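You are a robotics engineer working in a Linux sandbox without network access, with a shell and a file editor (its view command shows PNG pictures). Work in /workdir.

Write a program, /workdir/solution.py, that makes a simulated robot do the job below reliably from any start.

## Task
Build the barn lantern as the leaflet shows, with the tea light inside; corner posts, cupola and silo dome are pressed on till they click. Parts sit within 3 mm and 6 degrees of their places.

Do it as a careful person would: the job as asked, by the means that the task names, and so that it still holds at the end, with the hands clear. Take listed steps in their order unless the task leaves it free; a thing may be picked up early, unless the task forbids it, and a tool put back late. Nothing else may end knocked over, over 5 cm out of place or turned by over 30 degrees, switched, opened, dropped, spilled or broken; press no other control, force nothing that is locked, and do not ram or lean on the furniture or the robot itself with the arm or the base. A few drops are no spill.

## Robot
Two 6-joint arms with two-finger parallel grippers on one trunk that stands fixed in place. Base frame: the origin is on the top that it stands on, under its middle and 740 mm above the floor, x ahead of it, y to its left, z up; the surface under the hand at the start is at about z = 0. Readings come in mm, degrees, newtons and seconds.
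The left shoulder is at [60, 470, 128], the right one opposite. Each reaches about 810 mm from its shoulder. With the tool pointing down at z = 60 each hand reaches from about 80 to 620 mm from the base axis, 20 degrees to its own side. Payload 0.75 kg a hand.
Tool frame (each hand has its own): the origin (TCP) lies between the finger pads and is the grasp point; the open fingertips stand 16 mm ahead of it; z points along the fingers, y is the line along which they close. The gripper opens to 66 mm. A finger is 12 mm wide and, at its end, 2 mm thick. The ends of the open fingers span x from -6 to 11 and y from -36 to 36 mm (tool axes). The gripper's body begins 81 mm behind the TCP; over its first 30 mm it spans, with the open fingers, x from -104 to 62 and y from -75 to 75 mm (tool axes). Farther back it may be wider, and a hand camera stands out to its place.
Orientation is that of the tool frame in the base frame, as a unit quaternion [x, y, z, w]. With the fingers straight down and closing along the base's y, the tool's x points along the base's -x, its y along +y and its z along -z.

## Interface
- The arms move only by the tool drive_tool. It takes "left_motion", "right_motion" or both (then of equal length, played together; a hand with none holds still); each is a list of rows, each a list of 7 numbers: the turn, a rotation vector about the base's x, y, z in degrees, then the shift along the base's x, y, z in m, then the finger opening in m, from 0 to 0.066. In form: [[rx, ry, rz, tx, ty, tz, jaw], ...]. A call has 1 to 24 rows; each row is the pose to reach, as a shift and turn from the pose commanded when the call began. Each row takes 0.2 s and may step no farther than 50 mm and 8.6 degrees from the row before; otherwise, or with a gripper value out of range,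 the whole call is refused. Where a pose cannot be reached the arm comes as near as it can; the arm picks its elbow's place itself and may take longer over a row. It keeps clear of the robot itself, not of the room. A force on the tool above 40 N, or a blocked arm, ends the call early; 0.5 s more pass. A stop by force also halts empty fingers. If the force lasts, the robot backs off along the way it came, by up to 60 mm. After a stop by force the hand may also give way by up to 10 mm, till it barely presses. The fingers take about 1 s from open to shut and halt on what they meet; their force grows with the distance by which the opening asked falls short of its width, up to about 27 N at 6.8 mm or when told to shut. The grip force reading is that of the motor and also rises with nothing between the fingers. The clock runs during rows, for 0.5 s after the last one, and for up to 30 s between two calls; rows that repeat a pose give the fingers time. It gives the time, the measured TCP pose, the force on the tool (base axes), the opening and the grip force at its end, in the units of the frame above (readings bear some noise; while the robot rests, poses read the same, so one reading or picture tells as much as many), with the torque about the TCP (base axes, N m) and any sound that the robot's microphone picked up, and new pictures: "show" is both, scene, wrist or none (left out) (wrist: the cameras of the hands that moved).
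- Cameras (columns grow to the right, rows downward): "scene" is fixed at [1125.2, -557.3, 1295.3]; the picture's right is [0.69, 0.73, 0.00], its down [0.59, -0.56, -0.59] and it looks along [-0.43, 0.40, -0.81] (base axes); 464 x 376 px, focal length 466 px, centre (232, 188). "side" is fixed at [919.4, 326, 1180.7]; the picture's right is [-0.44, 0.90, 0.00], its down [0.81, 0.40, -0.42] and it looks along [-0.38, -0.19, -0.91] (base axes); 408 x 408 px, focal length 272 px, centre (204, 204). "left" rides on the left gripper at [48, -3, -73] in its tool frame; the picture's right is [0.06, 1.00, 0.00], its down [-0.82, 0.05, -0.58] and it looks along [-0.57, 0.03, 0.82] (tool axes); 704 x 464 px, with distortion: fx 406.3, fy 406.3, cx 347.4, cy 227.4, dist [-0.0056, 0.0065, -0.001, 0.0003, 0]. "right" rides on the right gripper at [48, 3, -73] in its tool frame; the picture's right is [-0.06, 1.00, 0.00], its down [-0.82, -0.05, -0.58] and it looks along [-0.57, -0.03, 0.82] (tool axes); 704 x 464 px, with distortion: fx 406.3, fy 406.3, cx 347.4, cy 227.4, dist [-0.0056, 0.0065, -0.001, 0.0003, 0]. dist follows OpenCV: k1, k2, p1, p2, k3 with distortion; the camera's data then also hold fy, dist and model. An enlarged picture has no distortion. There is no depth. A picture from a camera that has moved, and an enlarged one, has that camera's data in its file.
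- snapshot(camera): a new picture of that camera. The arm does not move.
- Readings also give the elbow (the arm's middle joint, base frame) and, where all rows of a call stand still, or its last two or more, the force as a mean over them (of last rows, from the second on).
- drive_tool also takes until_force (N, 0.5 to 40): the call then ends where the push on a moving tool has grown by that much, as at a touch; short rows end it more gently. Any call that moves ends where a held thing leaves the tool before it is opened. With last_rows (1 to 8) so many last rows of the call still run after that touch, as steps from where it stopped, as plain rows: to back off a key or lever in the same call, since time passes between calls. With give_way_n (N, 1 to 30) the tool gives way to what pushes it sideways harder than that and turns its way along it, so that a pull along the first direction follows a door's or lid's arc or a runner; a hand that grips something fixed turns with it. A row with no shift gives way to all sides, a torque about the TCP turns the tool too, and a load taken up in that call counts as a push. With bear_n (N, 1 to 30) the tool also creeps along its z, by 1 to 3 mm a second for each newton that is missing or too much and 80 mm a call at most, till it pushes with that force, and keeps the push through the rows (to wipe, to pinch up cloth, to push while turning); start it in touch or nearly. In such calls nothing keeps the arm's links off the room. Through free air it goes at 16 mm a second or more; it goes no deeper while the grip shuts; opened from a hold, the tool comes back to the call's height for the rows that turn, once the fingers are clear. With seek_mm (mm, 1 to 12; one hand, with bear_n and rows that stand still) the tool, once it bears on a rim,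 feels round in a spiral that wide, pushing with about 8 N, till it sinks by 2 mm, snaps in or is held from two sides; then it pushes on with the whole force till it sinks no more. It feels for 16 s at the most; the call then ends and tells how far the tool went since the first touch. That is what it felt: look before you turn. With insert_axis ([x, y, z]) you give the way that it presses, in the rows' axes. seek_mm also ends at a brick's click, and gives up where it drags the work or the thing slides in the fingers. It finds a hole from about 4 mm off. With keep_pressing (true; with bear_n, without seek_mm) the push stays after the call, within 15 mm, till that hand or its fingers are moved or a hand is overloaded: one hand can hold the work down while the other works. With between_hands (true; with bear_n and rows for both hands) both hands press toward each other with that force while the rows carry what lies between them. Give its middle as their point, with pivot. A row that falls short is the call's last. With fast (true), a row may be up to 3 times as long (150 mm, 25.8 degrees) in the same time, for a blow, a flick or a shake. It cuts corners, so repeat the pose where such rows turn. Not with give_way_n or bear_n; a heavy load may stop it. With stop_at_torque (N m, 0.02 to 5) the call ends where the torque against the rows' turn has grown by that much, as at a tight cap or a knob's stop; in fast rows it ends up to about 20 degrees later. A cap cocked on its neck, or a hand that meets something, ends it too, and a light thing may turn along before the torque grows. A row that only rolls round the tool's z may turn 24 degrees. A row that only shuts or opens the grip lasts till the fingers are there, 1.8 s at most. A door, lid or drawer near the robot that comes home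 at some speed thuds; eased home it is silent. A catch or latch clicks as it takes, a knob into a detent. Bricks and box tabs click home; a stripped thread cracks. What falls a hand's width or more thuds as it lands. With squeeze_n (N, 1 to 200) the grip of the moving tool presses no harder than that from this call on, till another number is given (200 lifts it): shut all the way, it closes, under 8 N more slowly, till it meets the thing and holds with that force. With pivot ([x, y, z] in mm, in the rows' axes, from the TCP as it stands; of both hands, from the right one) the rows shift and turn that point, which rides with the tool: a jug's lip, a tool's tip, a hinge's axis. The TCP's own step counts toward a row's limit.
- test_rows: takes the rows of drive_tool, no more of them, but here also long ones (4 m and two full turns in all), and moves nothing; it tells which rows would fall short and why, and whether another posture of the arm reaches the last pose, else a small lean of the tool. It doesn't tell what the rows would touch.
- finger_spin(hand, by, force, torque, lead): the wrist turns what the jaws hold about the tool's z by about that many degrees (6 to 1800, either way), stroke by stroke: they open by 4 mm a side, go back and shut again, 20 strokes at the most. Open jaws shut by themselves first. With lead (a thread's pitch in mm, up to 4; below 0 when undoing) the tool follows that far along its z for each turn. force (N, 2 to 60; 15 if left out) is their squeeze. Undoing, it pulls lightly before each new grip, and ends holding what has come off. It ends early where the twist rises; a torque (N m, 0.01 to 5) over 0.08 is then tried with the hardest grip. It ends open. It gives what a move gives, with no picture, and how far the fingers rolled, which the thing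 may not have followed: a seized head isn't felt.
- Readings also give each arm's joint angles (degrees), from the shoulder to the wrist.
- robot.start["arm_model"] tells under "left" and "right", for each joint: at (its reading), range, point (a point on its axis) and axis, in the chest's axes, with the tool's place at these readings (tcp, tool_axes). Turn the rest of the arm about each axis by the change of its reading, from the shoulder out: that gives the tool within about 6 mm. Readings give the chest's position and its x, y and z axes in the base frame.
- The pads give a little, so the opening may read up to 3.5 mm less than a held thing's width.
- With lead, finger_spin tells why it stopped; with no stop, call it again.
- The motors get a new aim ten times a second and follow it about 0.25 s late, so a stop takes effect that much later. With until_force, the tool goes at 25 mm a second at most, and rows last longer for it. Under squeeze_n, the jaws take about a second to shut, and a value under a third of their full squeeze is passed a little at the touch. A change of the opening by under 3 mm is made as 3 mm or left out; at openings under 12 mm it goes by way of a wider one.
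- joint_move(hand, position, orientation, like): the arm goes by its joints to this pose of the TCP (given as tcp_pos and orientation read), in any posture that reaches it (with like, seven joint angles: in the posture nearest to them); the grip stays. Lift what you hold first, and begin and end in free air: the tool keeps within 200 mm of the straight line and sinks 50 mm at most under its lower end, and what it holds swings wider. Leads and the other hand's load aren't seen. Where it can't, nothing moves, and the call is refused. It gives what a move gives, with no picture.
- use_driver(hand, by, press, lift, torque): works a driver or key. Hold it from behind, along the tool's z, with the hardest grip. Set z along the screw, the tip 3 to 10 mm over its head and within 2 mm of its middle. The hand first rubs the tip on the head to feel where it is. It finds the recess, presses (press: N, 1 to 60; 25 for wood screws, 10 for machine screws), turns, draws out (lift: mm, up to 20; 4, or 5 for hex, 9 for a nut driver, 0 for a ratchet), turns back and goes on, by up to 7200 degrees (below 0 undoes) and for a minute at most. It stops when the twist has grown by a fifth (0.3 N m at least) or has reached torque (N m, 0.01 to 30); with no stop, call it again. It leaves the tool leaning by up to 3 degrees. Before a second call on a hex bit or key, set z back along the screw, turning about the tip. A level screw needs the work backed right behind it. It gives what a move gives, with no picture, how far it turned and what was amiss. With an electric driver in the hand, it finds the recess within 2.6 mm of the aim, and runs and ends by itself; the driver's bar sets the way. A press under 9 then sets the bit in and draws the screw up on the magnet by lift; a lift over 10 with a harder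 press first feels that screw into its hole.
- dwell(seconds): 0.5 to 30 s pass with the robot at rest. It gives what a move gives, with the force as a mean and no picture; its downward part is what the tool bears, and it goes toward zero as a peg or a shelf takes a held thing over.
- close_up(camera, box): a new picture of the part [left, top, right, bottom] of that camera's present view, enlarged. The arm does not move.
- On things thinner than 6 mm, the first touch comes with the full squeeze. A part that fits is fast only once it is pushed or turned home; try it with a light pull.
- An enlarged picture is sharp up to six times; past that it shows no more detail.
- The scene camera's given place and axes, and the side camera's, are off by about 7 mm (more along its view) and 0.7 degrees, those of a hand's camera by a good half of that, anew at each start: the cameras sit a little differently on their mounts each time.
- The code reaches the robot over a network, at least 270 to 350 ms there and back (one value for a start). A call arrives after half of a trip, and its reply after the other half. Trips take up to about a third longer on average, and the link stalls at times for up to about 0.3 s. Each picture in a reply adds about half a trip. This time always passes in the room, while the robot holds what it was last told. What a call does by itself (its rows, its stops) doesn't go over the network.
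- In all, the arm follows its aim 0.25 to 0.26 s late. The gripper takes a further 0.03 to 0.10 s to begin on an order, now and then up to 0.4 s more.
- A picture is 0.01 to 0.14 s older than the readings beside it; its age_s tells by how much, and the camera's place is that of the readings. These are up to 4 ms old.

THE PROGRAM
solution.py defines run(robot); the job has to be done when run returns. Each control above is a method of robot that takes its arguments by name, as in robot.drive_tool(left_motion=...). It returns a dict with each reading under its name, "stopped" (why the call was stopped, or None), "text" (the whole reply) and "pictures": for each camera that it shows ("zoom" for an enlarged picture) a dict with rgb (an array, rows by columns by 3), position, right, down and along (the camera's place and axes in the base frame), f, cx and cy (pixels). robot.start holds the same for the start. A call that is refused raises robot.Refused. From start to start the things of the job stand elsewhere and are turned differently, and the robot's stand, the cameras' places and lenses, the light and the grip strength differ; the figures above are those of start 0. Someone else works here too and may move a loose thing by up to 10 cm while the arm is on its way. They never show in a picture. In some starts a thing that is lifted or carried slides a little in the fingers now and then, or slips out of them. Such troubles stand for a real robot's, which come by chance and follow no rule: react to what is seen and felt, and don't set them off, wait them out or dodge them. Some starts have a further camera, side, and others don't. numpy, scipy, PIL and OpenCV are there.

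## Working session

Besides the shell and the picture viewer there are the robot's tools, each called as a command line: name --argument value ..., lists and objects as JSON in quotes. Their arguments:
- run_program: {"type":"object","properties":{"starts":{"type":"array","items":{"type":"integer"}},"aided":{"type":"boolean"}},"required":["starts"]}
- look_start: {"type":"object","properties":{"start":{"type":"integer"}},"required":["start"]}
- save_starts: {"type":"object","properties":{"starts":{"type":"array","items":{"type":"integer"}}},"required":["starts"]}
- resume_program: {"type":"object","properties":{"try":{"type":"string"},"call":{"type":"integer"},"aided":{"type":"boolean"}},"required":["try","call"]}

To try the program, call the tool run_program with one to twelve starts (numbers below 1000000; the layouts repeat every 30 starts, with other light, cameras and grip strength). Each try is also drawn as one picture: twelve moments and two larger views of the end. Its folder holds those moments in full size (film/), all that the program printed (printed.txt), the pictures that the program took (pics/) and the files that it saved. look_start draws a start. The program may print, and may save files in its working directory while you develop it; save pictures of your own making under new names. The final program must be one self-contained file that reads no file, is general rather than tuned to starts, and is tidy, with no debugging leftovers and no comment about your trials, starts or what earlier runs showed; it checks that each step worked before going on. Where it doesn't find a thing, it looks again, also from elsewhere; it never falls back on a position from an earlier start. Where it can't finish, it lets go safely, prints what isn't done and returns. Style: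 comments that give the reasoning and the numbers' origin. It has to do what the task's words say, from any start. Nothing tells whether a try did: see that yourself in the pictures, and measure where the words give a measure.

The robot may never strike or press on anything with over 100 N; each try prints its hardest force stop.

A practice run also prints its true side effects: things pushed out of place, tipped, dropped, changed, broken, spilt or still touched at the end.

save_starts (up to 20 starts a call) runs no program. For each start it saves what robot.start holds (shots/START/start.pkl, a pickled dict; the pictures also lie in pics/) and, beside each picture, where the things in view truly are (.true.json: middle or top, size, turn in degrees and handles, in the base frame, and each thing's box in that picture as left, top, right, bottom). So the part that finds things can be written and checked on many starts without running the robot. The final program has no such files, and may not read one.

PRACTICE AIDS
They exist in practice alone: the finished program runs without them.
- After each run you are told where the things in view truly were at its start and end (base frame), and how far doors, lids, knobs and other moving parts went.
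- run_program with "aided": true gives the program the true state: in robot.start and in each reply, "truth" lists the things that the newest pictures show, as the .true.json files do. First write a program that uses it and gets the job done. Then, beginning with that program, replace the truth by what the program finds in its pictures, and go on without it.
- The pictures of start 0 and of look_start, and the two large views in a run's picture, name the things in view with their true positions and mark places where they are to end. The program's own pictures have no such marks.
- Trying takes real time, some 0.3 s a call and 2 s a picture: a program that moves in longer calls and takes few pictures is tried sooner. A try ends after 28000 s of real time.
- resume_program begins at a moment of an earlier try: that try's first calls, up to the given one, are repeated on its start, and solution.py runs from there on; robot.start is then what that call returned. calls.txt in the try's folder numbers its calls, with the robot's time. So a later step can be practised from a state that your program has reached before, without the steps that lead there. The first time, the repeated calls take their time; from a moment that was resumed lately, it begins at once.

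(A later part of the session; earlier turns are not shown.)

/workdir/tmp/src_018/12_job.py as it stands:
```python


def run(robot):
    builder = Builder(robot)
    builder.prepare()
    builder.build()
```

```bash
cd /workdir && cat src/10_plan.py src/12_job.py; cat dev/hook.py dev/views.py dev/resume.py dev/sub.py n.sh build.sh
```

```text
# ----------------------------------------------------------------------------
# Planning. Pointing straight down, a hand barely reaches the middle of the table, so it pinches
# a part at a slant that suits both the place where it lies and its seat.
# ----------------------------------------------------------------------------

APPROACH = 45.0   # the fingers come from so far back along their own line
HOVER = 14.0      # a part arrives so far above the mouth of its seat
LIFT = 22.0       # enough to draw a part out of its holder, or to swing the base over a tray's edge
AWKWARD = 3.0     # the cost of a slant of 43 degrees at both ends; worth looking for another way
HOPELESS = 9.0

# The part goes to seat.world @ spin, which for the finished lantern is the same as seat.world.
Plan = collections.namedtuple("Plan", "cost hand part seat grasp spin")


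def effort(hand, T, lift):
    """The cost of working at these tool poses, drawing back from them and lifting from them."""
    tilt = np.degrees(np.arccos(np.clip(-T[..., 2, 2], -1, 1)))
    lean = np.degrees(np.arcsin(np.clip(T[..., 2, 1], -1, 1)))
    strain = hand.strain(np.array([T, shift(0, 0, lift) @ T, T @ shift(0, 0, -APPROACH)])).max(0)
    return (tilt / 35) ** 2 + (lean / 20) ** 2 + strain


def crowding(gap):
    """The cost of passing things so closely. Poses are good to about 2 mm, and the shapes have 1 to spare."""
    return np.inf if gap < -1 else (max(12 - gap, 0) / 8) ** 2 + max(2 - gap, 0)


def crowding_at(hand, part, at, grasp, lift):
    """The cost of how closely the open hand comes to things at a part with pose at, behind and above it."""
    T, flats = at @ grasp.tool, [body for body in hand.bench.flats() if body is not part]
    # The fingertips have to come close to the part and to what it stands on, whose height is known well.
    least = 2 + 4 * separation(gripper(Frame(T), grasp.opening), [Frame(at, None, part.shape), *flats], 3)
    for P in T, T @ shift(0, 0, -APPROACH), T @ shift(0, 0, -APPROACH / 2), shift(0, 0, lift) @ T:
        if crowding(least) < HOPELESS:
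            least = min(least, hand.clearance(hand.solve(P)[0], grasp.opening, [part, hand.other, *flats], 12))
    return crowding(least)


def best_grasp(hand, part, start, seat):
    """The cheapest way for this hand to take the part at pose start and to put it into the seat."""
    kind = part.kind
    ends = (start, LIFT), (seat.world, seat.entry + HOVER)
    costs = np.array([effort(hand, at @ kind.tools, lift) for at, lift in ends])
    checked = set()
    while True:  # clearances take long to work out, so only the favourites are checked
        sums = costs.min(2).sum(0) + kind.costs
        row = sums.argmin()
        take, put = costs[:, row].argmin(1)
        doubts = {(0, row, take), (1, row, put)} - checked
        if not doubts or sums[row] >= HOPELESS:
            return Plan(min(sums[row], HOPELESS), hand, part, seat, kind.grasp(row, take), kind.spins[put - take])
        with hand.bench.expecting(seat.earlier):
            for end, _, way in doubts:
                costs[end, row, way] += crowding_at(hand, part, ends[end][0], kind.grasp(row, way), ends[end][1])
        checked |= doubts


def cheapest(plans):
    return min(plans, key=lambda plan: plan.cost)


def best_plan(bench, part, start, seat):
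    return cheapest(best_grasp(hand, part, start, seat) for hand in bench.hands)


def next_plan(bench, seats):
    """Shares out the parts among one step's empty seats, and returns the plan to do first."""
    parts = [part for part in bench.loose() if part.known and part.name in [seat.name for seat in seats]]
    plans = [[part.name == seat.name and best_plan(bench, part, part.world, seat) for seat in seats] for part in parts]
    pairs = linear_sum_assignment([[plan.cost ** 2 if plan else 1e4 for plan in row] for row in plans])
    chosen = [plans[i][j] for i, j in zip(*pairs)]
    chosen = [plan for plan in chosen if plan.cost < AWKWARD] or [cheapest(chosen)]

    def hindered(plan):
        with bench.expecting(seat for seat in seats if seat is not plan.seat):
            return best_grasp(plan.hand, plan.part, plan.part.world, plan.seat).cost

    return max(chosen, key=hindered)  # first the one that the others would be most in the way of


def best_press(bench, part):
    """The hand and its pose on the part that suit best to press it home with the fingertips."""
    height, gap = part.kind.clicks
    # Slanted fingertips, 10 mm wide, touch with their lower corner.
    tools = np.array([spin @ flat(0, 0, height, 45) @ turn("y", 180 - slant) @ shift(-PAD[0] - 4 * np.sign(slant), 0, -16)
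                      for spin in part.kind.spins for slant in steps(40, 5)])
    ways = []
    for hand in bench.hands:
        costs = effort(hand, part.world @ tools, LIFT)
        ways += [(costs[i] + crowding(hand.clearance(hand.solve(part.world @ tools[i])[0], gap, [part, hand.other])),
                  hand, Grasp(tools[i], 0, gap)) for i in np.argsort(costs)[:40] if costs[i] < HOPELESS]
    cost, *best = min(ways, key=lambda way: way[0], default=[HOPELESS])
    if cost >= HOPELESS:
        raise Setback(f"no hand can press the {part.name} on")
    return best


def sweep(points, poses, things):
    """For each pose, how near the points of a body in that pose come to the things."""
    least, middle = np.full(len(poses), 30.0), points.mean(0)
    radius = np.linalg.norm(points - middle, axis=1).max()
    for thing in things:
        T = inv(thing.world) @ poses
        near = thing.shape.distance(T[:, :3, :3] @ middle + T[:, :3, 3]) < radius + least
        P = points @ np.swapaxes(T[near, :3, :3], 1, 2) + T[near, None, :3, 3]
        gaps = thing.shape.distance(P.reshape(-1, 3)).reshape(P.shape[:2]).min(1) - thing.grow
        least[near] = np.minimum(least[near], gaps)
    return least


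def passes_leaflet(hand, T):
    """For many tool poses at once, whether the forearm and the hand keep clear of the leaflet."""
    leaflet, link = hand.bench.leaflet, hand.link
    q = hand.solve(T)[0] + hand.offsets
    elbow = T.copy()
    elbow[:, :3, :3] = Rotation.from_euler("ZYX", np.c_[q[:, 0], q[:, 1] + q[:, 2] - 90, q[:, 3]], True).as_matrix()
    elbow[:, :3, 3] -= link.hand * T[:, :3, 2] + link.fore * elbow[:, :3, 0]
    ridge = leaflet.shape.cloud[leaflet.shape.cloud[:, 2] > 250]
    return ((sweep(ridge, np.linalg.inv(elbow) @ leaflet.world, [Frame(np.eye(4), None, FOREARM, leaflet.grow)]) > 10)
            & (sweep(PALM.corners, T, [leaflet, hand.bench.table]) > 6))


def one_end(hand, part, at, lift):
    """For every other way of holding the part, what it costs with the part at this pose."""
    kind = part.kind
    costs, best = effort(hand, at @ kind.tools, lift), np.full(len(kind.tools), HOPELESS)
    for row in np.flatnonzero(kind.slants % 10 == 0):
        for way in np.argsort(costs[row]):
            if costs[row, way] < min(best[row] - 0.3, 5):
                best[row] = min(best[row], costs[row, way] + crowding_at(hand, part, at, kind.grasp(row, way), lift))
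    return np.tile((best + kind.costs)[:, None], kind.ways)


def other_end(hand, kind, known, poses, lift):
    """Roughly the cost of a whole move whose other end is at each of many poses."""
    best = np.full(len(poses), HOPELESS)
    for row, way in sorted(zip(*np.nonzero(known < HOPELESS)), key=known.__getitem__):
        if way % (kind.ways // 12 + 1) == 0:
            worth = np.flatnonzero(known[row, way] < best - 0.2)
            T = poses[worth] @ kind.tools[row, way]
            cost = known[row, way] + effort(hand, T, lift)
            if (good := cost < best[worth] - 0.1).any():
                good[good] = passes_leaflet(hand, T[good])
                best[worth[good]] = cost[good]
    return best


def hemmed_in(bench, part, seat):
    """Whether the part will be much harder to take once the lantern has been built up to its seat."""
    least = lambda: min(one_end(hand, part, part.world, LIFT).min() for hand in bench.hands)
    now = least()
    with bench.expecting(seat.earlier):
        return least() > now + 1.5


def free_spots(bench, part):
    """Level spots with room for the part. What lies between the trays, the leaflet and the arms is surely table."""
    radius = part.shape.radius
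    table = np.vstack([apply(t.world, t.shape.corners) for t in (bench.leaflet, *bench.trays.values())]
                      + [hand.link.shoulder for hand in bench.hands])
    rim = ConvexHull(table[:, :2]).equations
    spots = lattice(np.arange(180, 720, 25), steps(550, 25), [0])
    spots = spots[(spots[:, :2] @ rim[:, :2].T + rim[:, 2]).max(1) < -radius]
    spots[:, 2] = bench.ground(spots)
    spots = spots[spots[:, 2] < YARD]
    disc = np.vstack([np.c_[circle(r), np.full(40, 7)] for r in np.arange(radius + 15, 0, -8)])
    spots = np.array([pose(spot) for spot in spots])
    spots = spots[sweep(disc, spots, [thing for thing in bench.things() if thing is not part]) > 5]
    return [S for S in spots if np.ptp(bench.ground(apply(S, 0.8 * disc))) == 0]


def detours(bench, part, seat, stops=2):
    """Plans to set the part down on a free spot, from where a better grip takes it on to its seat."""
    kind, stop_at = part.kind, lambda i: Seat(part.name, None, poses[i], entry=LIFT - HOVER)
    turns = [resting(kind.shape, turn("z", yaw) @ R) for R in kind.rests[1 - kind.stands:3] for yaw in range(0, 360, 30)]
    poses = np.array([S @ R for S in free_spots(bench, part) for R in turns]).reshape(-1, 4, 4)
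    legs = [np.minimum(*[other_end(hand, kind, one_end(hand, part, at, lift), poses, LIFT) for hand in bench.hands])
            for at, lift in ((part.world, LIFT), (seat.world, seat.entry + HOVER))]
    plans, rough = [], np.hypot(*legs)
    while len(plans) < 12 and rough.min(initial=HOPELESS) < min([HOPELESS] + [plan.cost - 0.5 for plan in plans]):
        spot = stop_at(rough.argmin())
        there, on = best_plan(bench, part, part.world, spot), best_plan(bench, part, spot.world, seat)
        plans.append(there._replace(cost=np.hypot(there.cost, on.cost)))
        rough[np.linalg.norm((poses - spot.world)[:, :2, 3], axis=1) < 45] = np.inf
    plans = [plan for plan in plans if plan.cost < HOPELESS]
    # Where one stop won't do, a good last stop near by is aimed at in place of the seat, in one turn after another.
    order = np.argsort(legs[1] + np.linalg.norm(poses[:, :3, 3] - part.middle, axis=1) / 200)
    sorts = 2 * (order % len(turns)) + (poses[order, 1, 3] > 0)
    for i in order[np.sort(np.unique(sorts, return_index=True)[1])]:
        if not plans and stops > 1 and legs[1][i] < AWKWARD + 1:
            plans = detours(bench, part, stop_at(i), stops - 1)
    return plans


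# ----------------------------------------------------------------------------
# Where the base should stand: both arms have to reach it, and a wall or the fence
# can only be pinched at a slant within its own plane, so its turn matters too.
# ----------------------------------------------------------------------------

GRID = (np.arange(300, 700, 20), np.arange(-300, 301, 10), np.arange(0, 360, 15))  # x, y, yaw


def outlook(bench, steps_left, stances):
    """The squared cost of each of these steps, with the base at each stance."""
    def cost(part, seat):
        kind, best = part.kind, []
        for hand in bench.hands:
            # What can stand on the table can make a detour, and is then taken at any moderate slant.
            known = np.minimum(taking[part, hand], 2 + (kind.slants[:, None] / 30) ** 2 if kind.stands else HOPELESS)
            for row, way in zip(*np.nonzero(known < AWKWARD + 2)) if kind.ways < Kind.ROUND else ():
                grasp = kind.grasp(row, way)
                known[row, way] += crowding(separation(gripper(Frame(seat.world @ grasp.tool), grasp.opening), seat.earlier, 12))
            best.append(other_end(hand, kind, known, stances @ inv(bench.base.world) @ seat.world, seat.entry + HOVER))
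        return np.minimum(*best) ** 2

    costs, taking = np.zeros((len(steps_left), len(stances))), {}
    for k, step in enumerate(steps_left):
        for name in sorted({seat.name for seat in step}):
            seats = [seat for seat in step if seat.name == name]
            parts = [part for part in bench.loose(name) if part.known]
            taking.update({(p, hand): one_end(hand, p, p.world, LIFT) for p in parts for hand in bench.hands})
            table = [[cost(part, seat) for seat in seats] for part in parts]
            costs[k] += np.min([sum(row[j] for row, j in zip(table, order))
                                for order in itertools.permutations(range(len(seats)))], axis=0)
        for part, _ in taking:  # by the next step these have left their places
            part.known = False
    for part, _ in taking:
        part.known = True
    return costs


def base_moves(bench):
    """The moves that bring the base to its best stance for now: for each the hand, the grasp and the base's path.

    Also tells whether it should be moved again before some later step.
    """
    base, cells = bench.base, lattice(*GRID)
    here = np.r_[base.world[:2, 3], yaw_of(base.world) % 360]
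    start = np.abs(cells - here).sum(1).argmin()
    stances = np.array([flat(x, y, 0, yaw) for x, y, yaw in cells + here - cells[start]])
    others = [thing for thing in bench.things() if thing not in bench.lantern()]
    sole = np.vstack([lattice(steps(98, 7), [-68, 68], [4]), lattice([-98, 98], steps(68, 6.8), [4]),
                      lattice(steps(75, 25), steps(50, 25), [4])])
    clear = lambda height, things, margin: sweep(sole + height * UP, stances, things) > margin
    parts = [thing for thing in others if thing in bench.parts]
    lies = (clear(0, others, 4) & clear(0, parts, 16) & clear(12, parts, 16)) | (np.arange(len(cells)) == start)
    # While it is empty it may be lifted over the trays' edges; later it is only slid.
    swings = clear(LIFT - 4, others, 8) & clear(LIFT, parts, 16) if len(bench.lantern()) == 1 else lies
    free = np.flatnonzero(lies | swings)
    stances, lies, start, n = stances[free], lies[free], np.searchsorted(free, start), len(free)
    spots = np.c_[cells[free, :2] / (20, 10), 3.83 * np.cos(np.radians(cells[free, 2:] - (0, 90)))]
    a, b = cKDTree(spots).query_pairs(1.8, output_type="ndarray").T  # on this scale each step of the grid is 1

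    # A graph with one layer for the base lying free, and one for each way of holding it. Each edge has
    # a cost, and a number of steps for which it stays open before the lantern grows into the hand's way.
    steps_left = [seats for step in bench.steps if (seats := [seat for seat in step if not seat.part])]
    holds, edges = [None], [np.zeros((0, 4))]
    for hand, row in itertools.product(bench.hands, np.flatnonzero(np.isin(base.kind.slants, steps(45, 15)))):
        grasp = base.kind.grasp(row, 0)
        fingers, T = gripper(Frame(base.world @ grasp.tool), grasp.opening), stances @ grasp.tool
        lasts = sum(separation(fingers, [*bench.lantern()[1:], *step[0].earlier]) > 8 for step in steps_left)
        cost, q = effort(hand, T, LIFT), hand.solve(T)[0]
        if lasts and (good := cost < AWKWARD).any():
            good[good] = passes_leaflet(hand, T[good]) & (sweep(PALM.cloud[::6], T[good], others) > 15)
            joined = good[a] & good[b] & (np.abs(q[a] - q[b]).max(1) < 40)
            layer, at = n * len(holds), np.flatnonzero(good & lies)
            edges += [np.c_[at, layer + at, 0.4 + 0.15 * cost[at], np.full(len(at), lasts)],
                      np.c_[layer + a, layer + b, 0.01 * np.linalg.norm(spots[a] - spots[b], axis=1),
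                            np.where(lies[a] & lies[b], lasts, 1)][joined]]
            holds.append((hand, grasp))
    edges, goal = np.vstack(edges), n * len(holds)

    def ways_on(k, ends, prices):
        """For each node the least cost of moving on to one of the ends and paying its price, and the next node."""
        i, j, weights, _ = edges[edges[:, 3] > k].T
        care = 1 + 3 * len(steps_left[k][0].earlier) ** 0.5  # the more it carries, the less gladly it is moved
        graph = csr_matrix((np.r_[care * weights, prices], (np.r_[i, [goal] * len(ends)], np.r_[j, ends])), (goal + 1,) * 2)
        return dijkstra(graph, False, goal, True)

    near = np.flatnonzero(np.isfinite(ways_on(0, [start], [1])[0][:n]))
    costs, rest = outlook(bench, steps_left, stances[near]) + 1, np.zeros(n)
    for k in reversed(range(len(costs))):
        rest, onward = ways_on(k, near, costs[k] + rest[near])
    nodes = [start]
    while onward[nodes[-1]] != goal:
        nodes.append(onward[nodes[-1]])
    runs = [(holds[layer], np.array(list(run)) % n) for layer, run in itertools.groupby(nodes, lambda node: node // n)]
    moves = [(*hold, shift(0, 0, 0 if lies[run].all() else LIFT) @ stances[run]) for hold, run in runs if hold]
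    return moves, rest[nodes[-1]] < costs[:, near == nodes[-1]].sum() - 0.1


def run(robot):
    builder = Builder(robot)
    try:
        builder.prepare()
        builder.build()
        builder.review()
        builder.build()
    except builder.troubles as trouble:
        print(f"Giving up: {trouble}.")
    finally:
        builder.finish()


# ======== dev hooks ========
import pickle,time,traceback,sys,base64,zlib,os
np.set_printoptions(precision=2,suppress=True,linewidth=200)
NAMES={'barn yard base':'base','barn rear wall':'rear wall','led tea light':'tea light','barn silo':'silo','barn door wall':'door wall','barn cupola':'cupola','picket fence':'fence','fish weather vane':'vane','barn side wall':'side wall','silo dome':'dome','barn corner post':'post','barn roof':'roof'}
RESUME=None; STOP_AFTER=None; LINES=[]
def note(*a):
    LINES.append('%4d %6.1f '%(len(R.log)-1+R.n0,R.log[-1].get('clock') or R.clock)+' '.join('%.2f'%x if isinstance(x,float) else str(x) for x in a))
class Rec:
    def __init__(s,r): s.r=r; s.start=r.start; s.Refused=r.Refused; s.log=[]; s.tag=None; s.truth=[]; s.n0=0; s.clock=0; s.states={}; s.add('start',r.start,{})
    def add(s,what,r,k):
        d={a:b for a,b in r.items() if a!='pictures'}; d['pics']={c:{a:b for a,b in p.items() if a!='rgb'} for c,p in (r.get('pictures') or {}).items()}
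        d.update(what=what,n=len(s.log),args=k,tag=s.tag,cam=k.get('camera'),wall=time.time(),cpu=time.process_time()); s.log.append(d)
        s.clock=r.get('clock') or s.clock
        if r.get('truth') and d['pics']: s.truth=r['truth']+[t for t in s.truth if t['name'] not in [u['name'] for u in r['truth']]]
        if len(s.log)>1:
            if r.get('stopped'): note('STOP',r['stopped'])
            for l in r.get('text','').split('\n'):
                if any(w in l.lower() for w in ('sound','click','thud','crack','heard','short')): note('TEXT',l[:200])
        return r
    def __getattr__(s,n): return lambda **k: s.add(n,getattr(s.r,n)(**k),k)
    def save(s): pickle.dump(s.log,open('log.pkl','wb')); pickle.dump(s.states,open('states.pkl','wb')); open('notes.txt','w').write('\n'.join(LINES)+'\n')
def terr(p):
    c=[t for t in R.truth if NAMES.get(t['name'])==p.name]
    if not c: return '-'
    t=min(c,key=lambda t:np.linalg.norm(p.middle-t['centre']))
    return 'err %s tilt %.0f/%s'%((p.middle-t['centre']).round(1),angle_between(p.world[:3,2],UP),t.get('tilt'))
def overlay(name,views,seen,bodies):
    ims=[]
    for v in views:
        im=np.zeros((464,704,3),'u1'); im[:v.size[1],:v.size[0]]=v.rgb[:464,:704,::-1]
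        for b in seen:
            for u in v.outline(b,bodies,6,2000)[1]: cv2.circle(im,tuple(int(round(a*16)) for a in u),12,(0,255,255) if b is seen[0] else (255,255,0),-1,cv2.LINE_AA,4)
        ims.append(im)
    if ims: cv2.imwrite('ov_%04d_%s.jpg'%(len(R.log)-1+R.n0,name.replace(' ','')),np.hstack(ims))
def wrap_method(cls,name,before=None,after=None):
    f=getattr(cls,name)
    def g(s,*a,**k):
        c=before(s,*a,**k) if before else None
        r=f(s,*a,**k)
        if after: after(s,r,c,*a,**k)
        return r
    setattr(cls,name,g)
def rel(part,seat): return untwist(inv(seat.world)@seat.alike(part.world))
SH=[]
_agreement=agreement
def agreement(*a):
    SH.append(_agreement(*a)); return SH[-1]
def a_gauge(s,r,c,views,part,seat=None,*a,**k):
    s.share,s.tries=max(SH),len(SH)
    P=part.parent.world@pose(PAD) if part.parent else pose(part.middle)
    note('  gauge',part.name,'' if r else 'FAILED','ag',float(s.share),'v%d'%len(views),'t%d'%s.tries,'chg',untwist(inv(P)@part.world@inv(c[0])@P).round(1),terr(part),*(('seat',rel(part,seat).round(1),'base',untwist(inv(c[1])@s.bench.base.world)[[0,1,5]].round(1)) if seat else ()))
    overlay(part.name,views[1::2],[part]+(s.bench.lantern() if seat else []),s.bench.things())
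wrap_method(Eyes,'gauge',lambda s,v,p,*a,**k:(p.world,s.bench.base.world,SH.clear()),a_gauge)
wrap_method(Eyes,'take_stock',None,lambda s,r,c:note('stock',*['%s:%s'%(p.name,terr(p) if p.known else 'UNKNOWN') for p in s.bench.parts if not p.known or p.kind.stands],*[(h.name,h.offsets.round(1).tolist()) for h in s.bench.hands]))
wrap_method(Eyes,'check_base',lambda s,*a:s.bench.base.world,lambda s,r,c,*a:note('  base at',s.bench.base.middle.round(),round(yaw_of(s.bench.base.world)),'chg',untwist(inv(c)@s.bench.base.world).round(1),terr(s.bench.base)))
wrap_method(Eyes,'locate',None,lambda s,r,c,p,*a:note('  locate',p.name,r,p.middle.round(),terr(p)))
wrap_method(Builder,'pick',lambda s,h,p,g:p.world,lambda s,r,c,h,p,g:note('  picked',p.name,'gap',h.gap,'off',untwist(inv(c@g.tool@pose(PAD))@h.tool@pose(PAD))[:3].round(1)))
def b_carry(s,p): note('CARRY',p.part.name,p.hand.name,'cost',float(p.cost),'slant',round(angle_between(p.grasp.tool[:3,2],-UP)),'from',p.part.middle.round(),'to',p.seat.middle.round(),'' if p.seat.parent else 'DETOUR')
def a_carry(s,r,c,p):
    if STOP_AFTER and STOP_AFTER(s,p): raise KeyboardInterrupt
wrap_method(Builder,'carry_out',b_carry,a_carry)
TRACE=None
def tr(s,push=0): TRACE.append('(%.1f %.1f %.1f%s)'%(*(apply(s.tool,TRACE[0][1])-apply(*TRACE[0])),' p%.0f'%push if push else ''))
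def b_lower(s,home,at,*a):
    global TRACE; TRACE=[(home,at)]; tr(s)
def a_lower(s,r,c,*a):
    global TRACE; T=TRACE[1:]; note('  sink','CLICK'*s.bench.clicked,*(T if len(T)<8 else T[:2]+['..%d..'%(len(T)-6)]+T[-4:]),'f%.0f'%s.force[2]); TRACE=None
def a_follow(s,r,c,path,push=0,**k):
    if TRACE: tr(s,push)
wrap_method(Hand,'sink',b_lower,a_lower); wrap_method(Arm,'follow',None,a_follow)
def state(B):
    b=B.bench; st=dict(R.start0); st['pictures']={c:{**{k:v for k,v in p.items() if k!='rgb'},'shape':np.shape(p['rgb'])} for c,p in st['pictures'].items()}; st.pop('truth',0)
    return dict(start=st,clock=R.clock,hands=[{k:getattr(h,k) for k in ('offsets','root','learnt','aim','aim_known','jaw','q','gap')}|{'m':h.mount.local} for h in b.hands],scene=B.eyes.scene.lens.camera.local,
        things=[(t.world,t.known) for t in (b.base,b.leaflet,*b.trays.values(),*b.parts)],seats=[(b.parts.index(x.part),x.clicked) if x.part else None for x in b.seats])
def restore(B,S):
    b=B.bench
    for h,d in zip(b.hands,S['hands']):
        for k,v in d.items(): setattr(h,k,v)
        h.mount.local=d['m']; h.frame.local=h.tool
    B.eyes.scene.lens.camera.local=S['scene']
    for t,(T,k) in zip((b.base,b.leaflet,*b.trays.values(),*b.parts),S['things']): t.put(T); t.known=k
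    for x,i in zip(b.seats,S['seats']):
        if i is not None: x.clicked=i[1]; x.fill(b.parts[i[0]])
def b_fill(s,seats,*a):
    R.states[len(R.log)-1+R.n0]=pickle.loads(pickle.dumps(state(s))); note('STEP',seats[0].name,len(seats)); R.save()
wrap_method(Builder,'look_round',b_fill)
wrap_method(Eyes,'calibrate',None,lambda s,r,c:note('CAL',r,MISS[0].round(1)))
MISS=[np.zeros(1)]
wrap_method(Eyes,'solve_arms',None,lambda s,r,c,*a:MISS.__setitem__(0,r))
wrap_method(Eyes,'seek',lambda s,p:note('SEEK',p.name))
wrap_method(Builder,'press_home',lambda s,x:note('PRESS',x.name))
wrap_method(Builder,'confirm',None,lambda s,r,c,h,p,x,**k:note('DONE',p.name,'clicked' if x.clicked else untwist(inv(x.home)@x.local).round(1)))
wrap_method(Builder,'finish',None,lambda s,r,c:_print('seats',sum(x.done for x in s.bench.seats),'setbacks',sum('Setback' in l for l in LINES)))
_print=print
def print(*a):
    note('PRINT',*a)
_run=run
def run(robot):
    global R
    R=Rec(robot)
    if RESUME:
        SS=pickle.loads(zlib.decompress(base64.b64decode(RESUME)))
        n0,S=min(SS,key=lambda x:abs(x[1]['clock']-robot.start['clock']))
        R.n0=n0; st=dict(S['start']); st['pictures']={c:dict(p,rgb=np.zeros(p['shape'],'u1')) for c,p in st['pictures'].items()}; R.start=st
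        Builder.prepare=lambda B:restore(B,S)
    R.start0=R.start
    try: _run(R)
    except KeyboardInterrupt: pass
    except Exception as e: note('EXC',*[f.name+':'+f.line[:50] for f in traceback.extract_tb(e.__traceback__)[-4:] if f.name!='g'],repr(e)); _print('EXC',repr(e))
    finally: R.save(); _print('cpu %.0f wall %.0f'%(time.process_time(),R.log[-1]['wall']-R.log[0]['wall']))
# B,r=at(run,call): bench as at the last STEP before the call; view(B,r,i): the View of log entry i
exec(open('/workdir/dev/replay.py').read())
_h=open('/workdir/dev/hook.py').read(); exec(_h[_h.index('def restore'):_h.index('def b_fill')])
def at(run,call=0):
    r=Replay(run); B=Builder(r); S=pickle.load(open(f'/workdir/runs/{run}/states.pkl','rb')); S=S[max([k for k in S if k<=call] or [min(S)])]
    for d in S['hands']:
        if np.ndim(d['root'])==1: d['root']=pose(d['root'])
    restore(B,S); return B,r
def view(B,r,i):
    e=r.get(i); p=list(e['pictures'].values())[0]
    for h in B.bench.hands: h.read([x for x in r.L[:i] if h.name+'_tcp_pos' in x][-1])
    if e['cam']=='scene': return View(p,B.eyes.scene.lens.camera,B.bench.screens())
    h=[h for h in B.bench.hands if h.name==e['cam']][0]; h.camera.take=lambda *a:p; return h.look()[0]
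def true_of(r,name,i=99999): return [t for e in r.L[:i] for t in (e.get('truth') or []) if name in t['name']][-1]
# resume.py run:call ... [stop=expr]  -> builds solution.py for resume_program
import sys,pickle,zlib,base64,os
SS=[];extra=''
for a in sys.argv[1:]:
    if a.startswith('stop='): extra+='STOP_AFTER=lambda s,p:%s\n'%a[5:]; continue
    if a.endswith('.py'): extra+=open(a).read(); continue
    r,n=a.split(':'); SS.append((int(n),pickle.load(open(f'runs/{r}/states.pkl','rb'))[int(n)]))
open('tmp/res.py','w').write(('RESUME=%r\n'%base64.b64encode(zlib.compress(pickle.dumps(SS))).decode() if SS else '')+extra)
os.system('./build.sh dev/hook.py tmp/res.py')
def sub(f,a,b):
    f=f if '/' in f else [x for x in __import__('glob').glob('/workdir/src/*.py') if f in x.split('/')[-1]][0]
    s=open(f).read(); assert s.count(a)==1,(f,a,s.count(a)); open(f,'w').write(s.replace(a,b))
def between(f,a,z,b):
    f=f if '/' in f else [x for x in __import__('glob').glob('/workdir/src/*.py') if f in x.split('/')[-1]][0]
    s=open(f).read(); assert s.count(a)==1,(f,a,s.count(a)); i=s.index(a); j=s.index(z,i+1) if z else len(s); open(f,'w').write(s[:i]+b+s[j:])
#!/bin/bash
# n.sh run [from-call] [to-call] [width]
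awk -v a=${2:-0} -v b=${3:-99999} '$1>=a && $1<=b' runs/$1/notes.txt | grep -v ' stock ' | cut -c1-5,12- | sed 's/  */ /g; s/\[ /[/g; s/ base \[.*//; s/\.\([] ]\)/\1/g; s/ \]/]/g; s/-0\([] ]\)/0\1/g; s/\([ (\[-]\)0\./\1./g' | cut -c1-${4:-260}
#!/bin/bash
# build.sh [extra dev files]  -> solution.py
cd /workdir; cat src/*.py "$@" > solution.py; python3 -c "import ast;ast.parse(open('solution.py').read())"; wc -l solution.py
```

```bash
cd /workdir && ls runs/ | tail -20; ls runs/021_start13 | head; ls runs/021_start13/pics | wc -l; df -h . | tail -1; nproc; free -g; cat dev/replay.py
```

```text
019_start3
019_start4
019_start6
019_start7
019_start8
019_start9
020_start12
020_start3
020_start4
020_start6
020_start7
020_start8
021_start1
021_start13
021_start14
021_start15
021_start16
021_start19
021_start4
021_start6
calls.txt
film
film.png
log.pkl
notes.txt
ov_0134_tealight.jpg
ov_0157_tealight.jpg
ov_0160_tealight.jpg
ov_0178_tealight.jpg
ov_0185_tealight.jpg
978
/dev/vda        252G  8.2G   74G  10% /
2
               total        used        free      shared  buff/cache   available
Mem:               3           0           2           0           0           3
Swap:              0           0           0
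exec(open('/workdir/dev/fake.py').read())
class Replay:
    class Refused(Exception): pass
    def __init__(s,run):
        s.L=loadlog('/workdir/runs/'+run); s.i=0; s.start=s.get(0)
    def get(s,i):
        e=dict(s.L[i]); e['pictures']={c:dict(p,rgb=cv2.imread(p['file'])[...,::-1].copy()) for c,p in e['pics'].items() if 'file' in p}; return e
    def __getattr__(s,n):
        def f(**k):
            s.i+=1; e=s.get(s.i)
            assert e['what']==n,(s.i,e['what'],n)
            return e
        return f
class Loose(Replay):
    """serves the pictures in their order, whatever moves are asked for"""
    def __getattr__(s,n):
        def f(**k):
            j=next(j for j in range(s.i+1,len(s.L)) if s.L[j]['pics'])
            if 'camera' not in k: return s.get(max(i for i in range(j) if 'left_tcp_pos' in s.L[i]))
            assert s.L[j]['cam']==k['camera'],(j,s.L[j]['cam'],k); s.i=j; return s.get(j)
        return f
```

```bash
cd /workdir && ./n.sh 021_start6 900 1250 220 | grep -v 'sink' | head -90
```

```text
 901 PRESS cupola
 918 TEXT heard: snap
 921 DONE cupola clicked
 921 STEP vane 1
 933 gauge vane ag .87 v4 t1 chg [-1 .7 .7 1 -.4 -.2] err [-4.6 .1 0] tilt 99/99
 933 CARRY vane right cost 6.48 slant 90 from [331 65 4] to [280 -475 13] DETOUR
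 950 picked vane gap 9.00 off [.4 -2.9 2.1]
 957 gauge vane ag .91 v3 t1 chg [-.6 .3 -.9 .4 .5 0] err [-1.7 -.3 -.7] tilt 98/98 seat [.1 24.4 -3 -.3 -.1 .4]
 960 gauge vane FAILED ag .00 v2 t20 chg [0 0 0 0 0 0] err [-1.7 0 -.3] tilt 98/98 seat [-.3 13 -.8 -.4 .1 .1]
 973 gauge vane FAILED ag .00 v2 t20 chg [0 0 0 0 0 0] err [-1.5 0 -.3] tilt 98/98 seat [.4 -.9 .3 .1 0 0]
 983 gauge vane FAILED ag .59 v4 t1 chg [0 0 0 0 0 0] err [-6.5 -3 -.3] tilt 98/99
 983 PRINT Setback: the vane is no longer where it was.
 985 STEP vane 1
 987 SEEK vane
 997 locate vane .86 [285 -472 12] err [-1.7 -.1 -.3] tilt 97/99
1004 gauge vane FAILED ag .50 v4 t1 chg [0 0 0 0 0 0] err [-47.7 -21.1 -.3] tilt 97/99
1004 locate vane .69 [292 -483 11] err [-41.1 -32.5 -1.3] tilt 87/99
1011 gauge vane FAILED ag .08 v4 t1 chg [0 0 0 0 0 0] err [-41.1 -32.5 -1.3] tilt 87/99
1011 locate vane .00 [292 -483 11] err [-41.1 -32.5 -1.3] tilt 87/99
1039 locate vane .80 [332 -452 12] err [-1.3 -.8 .4] tilt 98/99
1046 gauge vane ag .88 v4 t1 chg [0 1.3 .1 1.6 .8 -.8] err [-1.3 .6 .5] tilt 99/99
1052 gauge vane ag .87 v4 t1 chg [0 -.2 .5 -.3 .1 0] err [-1.3 .4 .9] tilt 99/99
1052 CARRY vane right cost 6.31 slant 100 from [332 -451 13] to [280 -475 13] DETOUR
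1062 picked vane gap 8.80 off [1.6 .4 1.2]
1068 gauge vane ag .87 v3 t1 chg [-.7 .3 -.4 .5 -2.7 -.1] err [-1.2 .1 -.4] tilt 101/99 seat [-.6 21.2 -4.4 2.7 .2 .2]
1071 gauge vane FAILED ag .00 v2 t20 chg [0 0 0 0 0 0] err [-1.2 0 -.5] tilt 98/96 seat [-1.9 11.6 -2.7 .1 -.2 0]
1082 gauge vane FAILED ag .00 v2 t20 chg [0 0 0 0 0 0] err [-1 .2 -2.1] tilt 98/91 seat [.9 -1.8 .6 -.3 .3 .2]
1093 gauge vane ag .88 v4 t1 chg [4.2 .6 1.6 .6 .5 -.3] err [-.8 -.2 .6] tilt 99/99
1093 CARRY vane right cost 6.50 slant 40 from [285 -474 13] to [340 -118 173] 
1105 PRINT Setback: the fingers have shut to 0 mm, which isn't the vane.
1107 STEP vane 1
1109 SEEK vane
1121 locate vane .86 [293 -446 12] err [-1.3 -.5 -.2] tilt 97/99
1128 gauge vane ag .87 v4 t1 chg [0 -.3 .7 1.8 1.4 0] err [-1.4 -.8 .5] tilt 99/99
1135 gauge vane ag .87 v4 t1 chg [.1 .1 0 .1 0 0] err [-1.3 -.7 .5] tilt 99/99
1135 CARRY vane right cost 5.78 slant 55 from [293 -446 12] to [305 -325 23] DETOUR
1145 PRINT Setback: the fingers have shut to 0 mm, which isn't the vane.
1146 STEP vane 1
1148 SEEK vane
1159 locate vane .84 [274 -426 12] err [-.9 -.2 -.3] tilt 97/99
1166 gauge vane ag .83 v4 t1 chg [.1 -.7 .6 .7 .9 0] err [-.9 -.9 .3] tilt 98/99
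1173 gauge vane ag .83 v4 t1 chg [-.2 -.1 .1 0 0 .1] err [-1.1 -1 .4] tilt 98/99
1173 CARRY vane right cost 5.75 slant 55 from [274 -427 12] to [480 -350 23] DETOUR
1181 picked vane gap 42.50 off [.5 -.6 .1]
1182 STOP stopped in row 4 (right hand): the held thing left the tool; the commanded pose is now the measured one
1183 PRINT Setback: the vane has slipped out of the right hand.
1185 STEP vane 1
1187 SEEK vane
1199 locate vane .82 [271 -433 11] err [-1.3 0 -.6] tilt 96/99
1206 gauge vane ag .84 v4 t1 chg [.4 -.1 .8 1.2 1.5 0] err [-1 -.1 .2] tilt 98/99
1213 gauge vane ag .82 v4 t1 chg [-.5 -.6 .3 -.2 .1 .2] err [-1.5 -.8 .5] tilt 98/99
1213 CARRY vane right cost 5.62 slant 55 from [271 -434 12] to [305 -325 23] DETOUR
1225 PRINT Setback: the fingers have shut to 0 mm, which isn't the vane.
1226 STEP vane 1
1228 SEEK vane
1240 locate vane .85 [247 -419 12] err [-1.1 -.1 -.4] tilt 97/99
1247 gauge vane ag .84 v4 t1 chg [.3 -.7 1.3 -.6 2.3 0] err [-.9 -.8 .8] tilt 100/99
```

```bash
cd /workdir && for r in 018_start0 018_start5 019_start2 019_start10 020_start7 020_start8 020_start12 021_start1 021_start15; do echo == $r; a=$(grep -m1 'CARRY fence' runs/$r/notes.txt | awk '{print $1}'); ./n.sh $r $a 99999 150 | sed 's/ err .*tilt [0-9]*\/[0-9a-zA-Z]*//' | head -14 | awk '{print} /DONE/{exit}'; done
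```

```text
== 018_start0
1081 gauge fence ag .90 v4 t1 chg [-.2 0 .4 .4 .2 -.1]
1081 CARRY fence left cost 1.88 slant 25 from [480 209 28] to [439 80 26] 
1092 picked fence gap 3.00 off [-.7 -.1 .1]
1105 gauge fence ag .95 v6 t1 chg [.7 .2 -.1 0 .1 -.1] seat [.4 .5 22.1 0 .1 .1]
1108 gauge fence ag .95 v2 t1 chg [-.3 .6 -.1 .3 -.1 .1] seat [1.2 1.9 10.2 0 -.4 -.1]
1114 sink (-.3 .0 9.7) (.1 -.1 8.6) (-.2 .7 6.9) (-.4 -.2 5.9) (.3 -.1 4.3) (-.6 .0 2.3) f1
1120 sink (-.6 .0 2.3) (.2 .2 .2 p1) (-.2 -.0 -.7 p1) (-.1 -.0 -.8 p1) (.1 -.2 -.8 p3) (.2 -.2 -.9 p5) (.1 -.4 -.9 p7) f10
1122 gauge fence ag .93 v2 t1 chg [.3 -.1 -1 -.1 -.1 .1] seat [-.2 -.2 0 0 0 -.1]
1129 gauge fence ag .85 v4 t2 chg [1.1 .7 -1.8 1.1 -1 .8] seat [1.1 -1.6 -1.6 -.9 -1.1 .8]
1129 DONE fence [1.1 -1.6 -1.6 -.9 -1.1 .8]
== 018_start5
1059 gauge fence ag .98 v4 t1 chg [.3 -.2 1.3 .3 -.4 -.2]
1059 CARRY fence left cost 2.00 slant 25 from [436 267 28] to [431 104 26] 
1070 picked fence gap 2.80 off [.7 .4 .4]
1085 gauge fence ag .96 v6 t1 chg [-.3 0 0 .1 -.2 0] seat [-.1 -.3 21.9 .2 -.3 -.3]
1088 gauge fence ag .92 v2 t1 chg [.1 .1 -.8 -.1 .2 .2] seat [-.5 -.7 12.8 .2 0 -.1]
1094 sink (-.0 1.1 10.2) (.1 .7 8.0) (.3 .1 5.6) (.1 .5 3.5) f3
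1100 sink (.1 .5 3.5) (.0 .5 1.1 p1) (.6 .4 -.1 p1) (.9 .4 -.3 p1) (.8 .3 -.3 p3) (.8 .3 -.3 p5) (.7 .2 -.4 p7) f6
1102 gauge fence ag .90 v2 t1 chg [-.5 .1 -.2 .2 .1 0] seat [.7 -.5 -.4 -.3 .1 0]
1109 gauge fence ag .94 v4 t1 chg [-.4 -1.4 -.5 -.1 -.2 .1] seat [-.2 -.7 -.8 -.5 .3 -.2]
1109 DONE fence [-.2 -.7 -.8 -.5 .3 -.2]
== 019_start2
1149 gauge fence ag .87 v4 t1 chg [-1.4 .3 -.4 -.1 .2 -.4]
1149 CARRY fence left cost 2.57 slant 25 from [482 295 27] to [462 122 26] 
1160 picked fence gap 3.00 off [-.5 -.3 0]
1175 gauge fence ag .90 v6 t1 chg [.2 -.2 -.1 .4 -.1 .4] seat [1.7 -.9 21.5 -.6 -.2 -.3]
1178 gauge fence ag .93 v2 t1 chg [1.6 -.1 -1.3 .3 .3 .3] seat [-1.4 1.5 13.9 -.7 .4 -.8]
1188 sink (-.2 -1.1 10.8) (.3 -.8 9.8) (.8 -.7 10.0) (.6 -.5 9.9) (.6 -.5 9.9 p1) (.6 -.5 9.9 p2) (.6 -.5 9.9 p2) f6
1196 sink (-.7 -.2 9.9) (-.1 -.2 9.8) (.4 -.1 10.1) (.5 -.2 10.1 p1) (.5 -.2 10.1 p2) (.5 -.2 10.1 p2) f5
1199 gauge fence ag .93 v2 t1 chg [.9 -.3 -2.1 .4 -.1 .1] seat [.3 -.4 13.3 -.5 -.2 0]
1208 sink (-.3 -1.1 12.0) (-.0 -1.1 12.2) (.1 -1.3 12.1) (-.0 -1.2 12.2 p1) (.0 -1.2 12.3 p2) (.2 -1.2 12.2 p2) f10
1217 sink (.8 -.3 12.2) (.8 -.3 12.2) (.9 -.3 12.2) (1.2 -.5 12.1 p1) (1.3 -.5 12.2 p2) (1.1 -.4 12.2 p2) f5
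1220 gauge fence ag .89 v2 t2 chg [-1.6 -.3 2.1 -.1 -.1 -.1] seat [.5 -1.1 9.5 -.2 0 .1]
1227 sink (-.1 .1 10.7) (.4 -.2 9.3) (.6 -.6 9.5) (1.5 -1.1 9.3) (1.5 -1.0 9.4 p1) (1.3 -1.0 9.2 p2) (1.2 -.9 9.3 p2) f4
1236 sink (.4 -.0 9.3) (1.1 -1.0 9.2) (.9 -1.1 9.4) (.8 -.9 9.3 p1) (1.1 -.9 9.1 p2) (1.1 -1.0 9.1 p2) f8
1239 gauge fence ag .92 v2 t1 chg [.4 .1 -.6 0 -.4 0] seat [1.4 .2 11 -.1 -.7 -.1]
== 019_start10
1113 gauge fence ag .86 v4 t1 chg [.6 -.2 .1 .7 -.2 .4]
1113 CARRY fence left cost 2.38 slant 25 from [507 221 28] to [473 83 26] 
1124 picked fence gap 2.80 off [-1.1 -.5 -1.1]
1137 gauge fence ag .93 v6 t1 chg [.3 -.4 .8 1.1 .2 -.2] seat [-.3 -1.1 23.8 -1 .4 .3]
1140 gauge fence ag .87 v2 t1 chg [.4 0 -2.1 .2 .2 .3] seat [.1 1.5 14.3 -.3 0 -.4]
1147 sink (-.6 -.0 11.1) (.1 -.2 9.8) (.2 -.3 9.7) (.2 -.3 9.7) (.2 -.3 9.6 p1) (.0 -.3 9.6 p2) (.0 -.3 9.6 p2) f6
1152 sink (.3 -.3 12.1) (-1.6 .4 7.8) (-.8 .3 5.4) (-.8 .3 2.3) f2
1157 sink (-.8 .3 2.3) (-.6 .4 1.5 p1) (-.5 .4 1.2 p1) (-.5 .3 .8 p3) (-.5 .2 .7 p5) (-.3 .2 .7 p7) f9
1159 gauge fence ag .90 v2 t2 chg [-1.5 .1 1.8 -.3 .1 -.5] seat [.9 0 -1.6 .6 0 .3]
1166 gauge fence ag .90 v4 t1 chg [-.9 -.4 -.2 -.1 -.6 0] seat [.8 0 -1.9 .1 -.1 .1]
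1166 DONE fence [.8 0 -1.9 .1 -.1 .1]
== 020_start7
1058 gauge fence ag .92 v4 t1 chg [-.2 .2 -.5 .5 -.1 .2]
1058 CARRY fence left cost 2.53 slant 25 from [437 228 27] to [465 56 26] 
1067 picked fence gap 2.90 off [-.9 -.5 .3]
1080 gauge fence ag .93 v6 t1 chg [.9 .3 -1.4 .2 -.2 0] seat [-.9 0 22.2 -.2 0 .2]
1083 gauge fence ag .94 v2 t1 chg [-.1 .3 -1.8 .1 -.5 .2] seat [.5 .7 13.4 -.4 -.4 .5]
1092 sink (.9 -.4 10.9) (1.0 -.6 10.9) (.7 .1 10.4) (.4 -.3 10.2 p1) (.5 -.2 10.2 p2) (.5 -.3 10.2 p2) f6
1099 sink (-.4 .3 10.7) (.2 -1.9 10.2) (.1 -1.8 10.1) (.1 -1.8 10.1 p1) (-.3 -1.3 9.4 p2) (-.1 -1.2 9.4 p2) (-.0 -1.1 9.4 p2) f5
1102 gauge fence ag .92 v2 t1 chg [.7 .1 -.5 -.1 .2 0] seat [-.1 .5 11.7 0 .1 -.2]
1107 sink (-.5 -.2 11.7) (1.9 -.6 11.2) (2.0 -.9 11.2) (1.9 -1.0 11.2 p1) (1.9 -1.0 11.1 p2) (1.9 -1.1 11.1 p2) f5
1115 sink (-.1 -.4 11.0) (-1.1 -.4 9.0) ..2. (.1 .3 7.7 p1) (.0 .4 7.4 p1) (-.0 .4 7.3 p2) (.1 .3 7.3 p2) f6
1118 gauge fence ag .91 v2 t1 chg [-.1 .2 .1 -.1 1.2 -.1] seat [-.2 .5 10.7 .2 1 0]
1124 sink (-.5 -.3 10.7) (-.5 -2.3 9.9) (-.1 -2.7 9.8) (-.0 -2.6 9.7) (.0 -2.6 9.6 p1) (-.4 -1.4 9.0 p2) (-.1 -1.3 8.8 p2) f8
1134 sink (-.3 -.0 10.0) (.1 -.9 8.6) (.1 -.4 8.1) (.2 -.5 8.0) (.1 -.0 7.5 p1) (.0 .4 7.0 p2) (.0 .5 6.9 p2) f6
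1137 gauge fence ag .93 v2 t1 chg [1.6 -.6 -1.2 .2 2.1 0] seat [-2.7 -1.1 14.1 -.1 2.2 .4]
== 020_start8
1048 gauge fence ag .93 v4 t1 chg [.2 .3 .2 .2 -.2 0]
1048 CARRY fence left cost 2.50 slant 25 from [399 340 28] to [426 162 26] 
1056 picked fence gap 2.90 off [.6 0 .1]
1071 gauge fence ag .96 v6 t1 chg [-.2 -.1 -.3 .4 -.1 0] seat [1.4 -.2 21.5 -.5 -.1 .1]
1074 gauge fence ag .91 v2 t1 chg [.6 .3 -.4 0 .4 .3] seat [-.4 .4 12.4 -.3 .5 -.1]
1084 sink (-.1 -.6 11.8) (1.0 .0 10.4) ..2. (.8 -.3 8.8) (1.4 -.7 8.9 p1) (1.4 -.9 9.0 p2) (1.3 -.9 8.9 p2) f5
1090 sink (-.1 -.7 10.9) (-.5 -.1 7.9) (-.0 -.2 4.2) (.3 .2 1.8) f4
1095 sink (.3 .2 1.8) (.1 -.1 -.1 p1) (.2 -.1 -.2 p1) (.4 -.3 -.3 p3) (.3 -.3 -.3 p5) (.3 -.4 -.3 p7) f10
1097 gauge fence ag .92 v2 t1 chg [-.4 .6 .6 -.3 -.1 0] seat [0 .1 -1 .3 .1 .1]
1104 gauge fence ag .97 v4 t1 chg [.7 0 .5 .1 -.8 .1] seat [-.1 -.3 -.6 -.5 0 .1]
1104 DONE fence [-.1 -.3 -.6 -.5 0 .1]
== 020_start12
1030 gauge fence ag .94 v4 t1 chg [.3 .2 -.1 .8 -.3 -.1]
1030 CARRY fence left cost 2.55 slant 25 from [427 219 27] to [404 72 26] 
1041 picked fence gap 3.00 off [-.5 -.2 .8]
1056 gauge fence ag .93 v6 t1 chg [.6 .2 -1.1 .3 0 .1] seat [-.2 1.2 22.7 0 0 .4]
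1059 gauge fence ag .93 v2 t1 chg [0 .5 -.7 .1 -.1 .1] seat [-1 1.5 12.5 .1 .2 .3]
1067 sink (.2 -.5 9.4) (1.2 -.4 8.8) (1.2 -.6 8.8) (1.3 -.6 8.9 p1) (1.4 -.9 8.9 p2) (1.7 -1.1 8.9 p2) f7
1080 sink (-.7 1.4 11.1) (-.4 .7 8.8) (1.2 -1.1 8.8) (1.2 -1.2 8.7) (1.0 -1.2 8.8 p1) (1.1 -1.3 8.8 p2) (1.1 -1.3 8.8 p2) f7
1083 gauge fence ag .91 v2 t1 chg [.2 .3 .1 -.2 -.3 .1] seat [-.9 -.5 10.6 .1 -.1 -.1]
1091 sink (-.1 .5 10.3) (.8 -.4 8.8) (1.6 -.8 8.9) (1.6 -.8 9.1) (1.5 -.8 9.1 p1) (1.4 -.9 8.8 p2) (1.5 -.9 9.0 p2) f3
1096 sink (.3 -.3 10.8) (-.7 .6 7.6) (-.9 .7 3.8) f4
1101 sink (-.9 .7 3.8) (-1.1 .1 -.2 p1) (-.6 .1 -.3 p1) (-.3 -.0 -.5 p3) (-.2 -.2 -.5 p5) (-.1 -.4 -.5 p7) f14
1103 gauge fence ag .93 v2 t1 chg [-.3 .5 .1 .1 -.4 -.1] seat [.6 .1 -.7 -.1 -.3 .2]
1110 gauge fence ag .88 v4 t1 chg [1.1 0 .5 -.4 -.2 -.1] seat [-.2 -.1 -.2 -.3 .1 -.2]
1110 DONE fence [-.2 -.1 -.2 -.3 .1 -.2]
== 021_start1
1111 gauge fence ag .93 v4 t1 chg [-.6 .2 -.4 .5 .1 0]
1111 CARRY fence left cost 2.46 slant 30 from [481 186 27] to [453 35 26] 
1121 picked fence gap 2.90 off [1.5 -.7 .7]
1134 gauge fence ag .96 v6 t1 chg [-.9 .2 -2.3 0 -.7 -.1] seat [3.3 -.6 22.5 0 -.9 .7]
1137 gauge fence ag .94 v2 t1 chg [-1.1 .2 .6 -.2 0 -.3] seat [-1.1 -1.3 11.2 .2 0 .2]
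1147 sink (.8 .3 10.7) (-.8 .9 7.8) (1.0 -.7 7.1) (.6 -.9 6.8) (.3 -.3 5.3) (.4 -.0 3.7) f2
1153 sink (.4 -.0 3.7) (.1 -.1 1.9 p1) (.9 -.2 1.7 p1) (-.1 .3 -.6 p3) (.0 .2 -1.1 p3) (.4 .2 -1.0 p5) (.5 .2 -1.2 p7) f8
1155 gauge fence ag .95 v2 t1 chg [-.3 -.1 .3 .2 -.6 -.1] seat [.8 -.8 -1.6 -.1 -.5 .5]
1162 gauge fence ag .96 v4 t1 chg [-.2 -.4 2.5 0 .1 -.4] seat [-.1 .2 .8 -.2 -.5 0]
1162 DONE fence [-.1 .2 .8 -.2 -.5 0]
== 021_start15
1112 gauge fence ag .86 v4 t1 chg [-.4 -.4 -.6 .5 0 .1]
1112 CARRY fence left cost 2.44 slant 25 from [429 352 27] to [493 124 26] 
1119 picked fence gap 2.90 off [.3 -.8 .6]
1132 gauge fence ag .93 v6 t1 chg [-.7 .2 -.7 .7 -.4 -.2] seat [1.2 .1 22 -.9 -.3 .4]
1135 gauge fence ag .91 v2 t1 chg [-.4 .5 .4 0 .1 0] seat [-.4 .1 12.4 .1 .3 .1]
1140 sink (-.1 .5 10.1) (2.0 -.7 9.9) (-.6 .3 6.7) (-.2 .2 3.9) f-1
1145 sink (-.2 .2 3.9) (-.4 .6 -.7 p1) (-.6 .6 -1.2 p1) (-.1 .1 -1.3 p3) (-.1 .0 -1.3 p5) (-.2 .2 -1.4 p7) f5
1147 gauge fence ag .94 v2 t1 chg [-1.7 .3 -.2 -.6 -.7 .1] seat [2.1 1 -2 .3 -.8 -.4]
1154 gauge fence ag .89 v4 t1 chg [-1.1 -2.8 .9 -1.2 .7 .4] seat [-.9 .3 -1 0 .7 -.1]
1154 DONE fence [-.9 .3 -1 0 .7 -.1]
```

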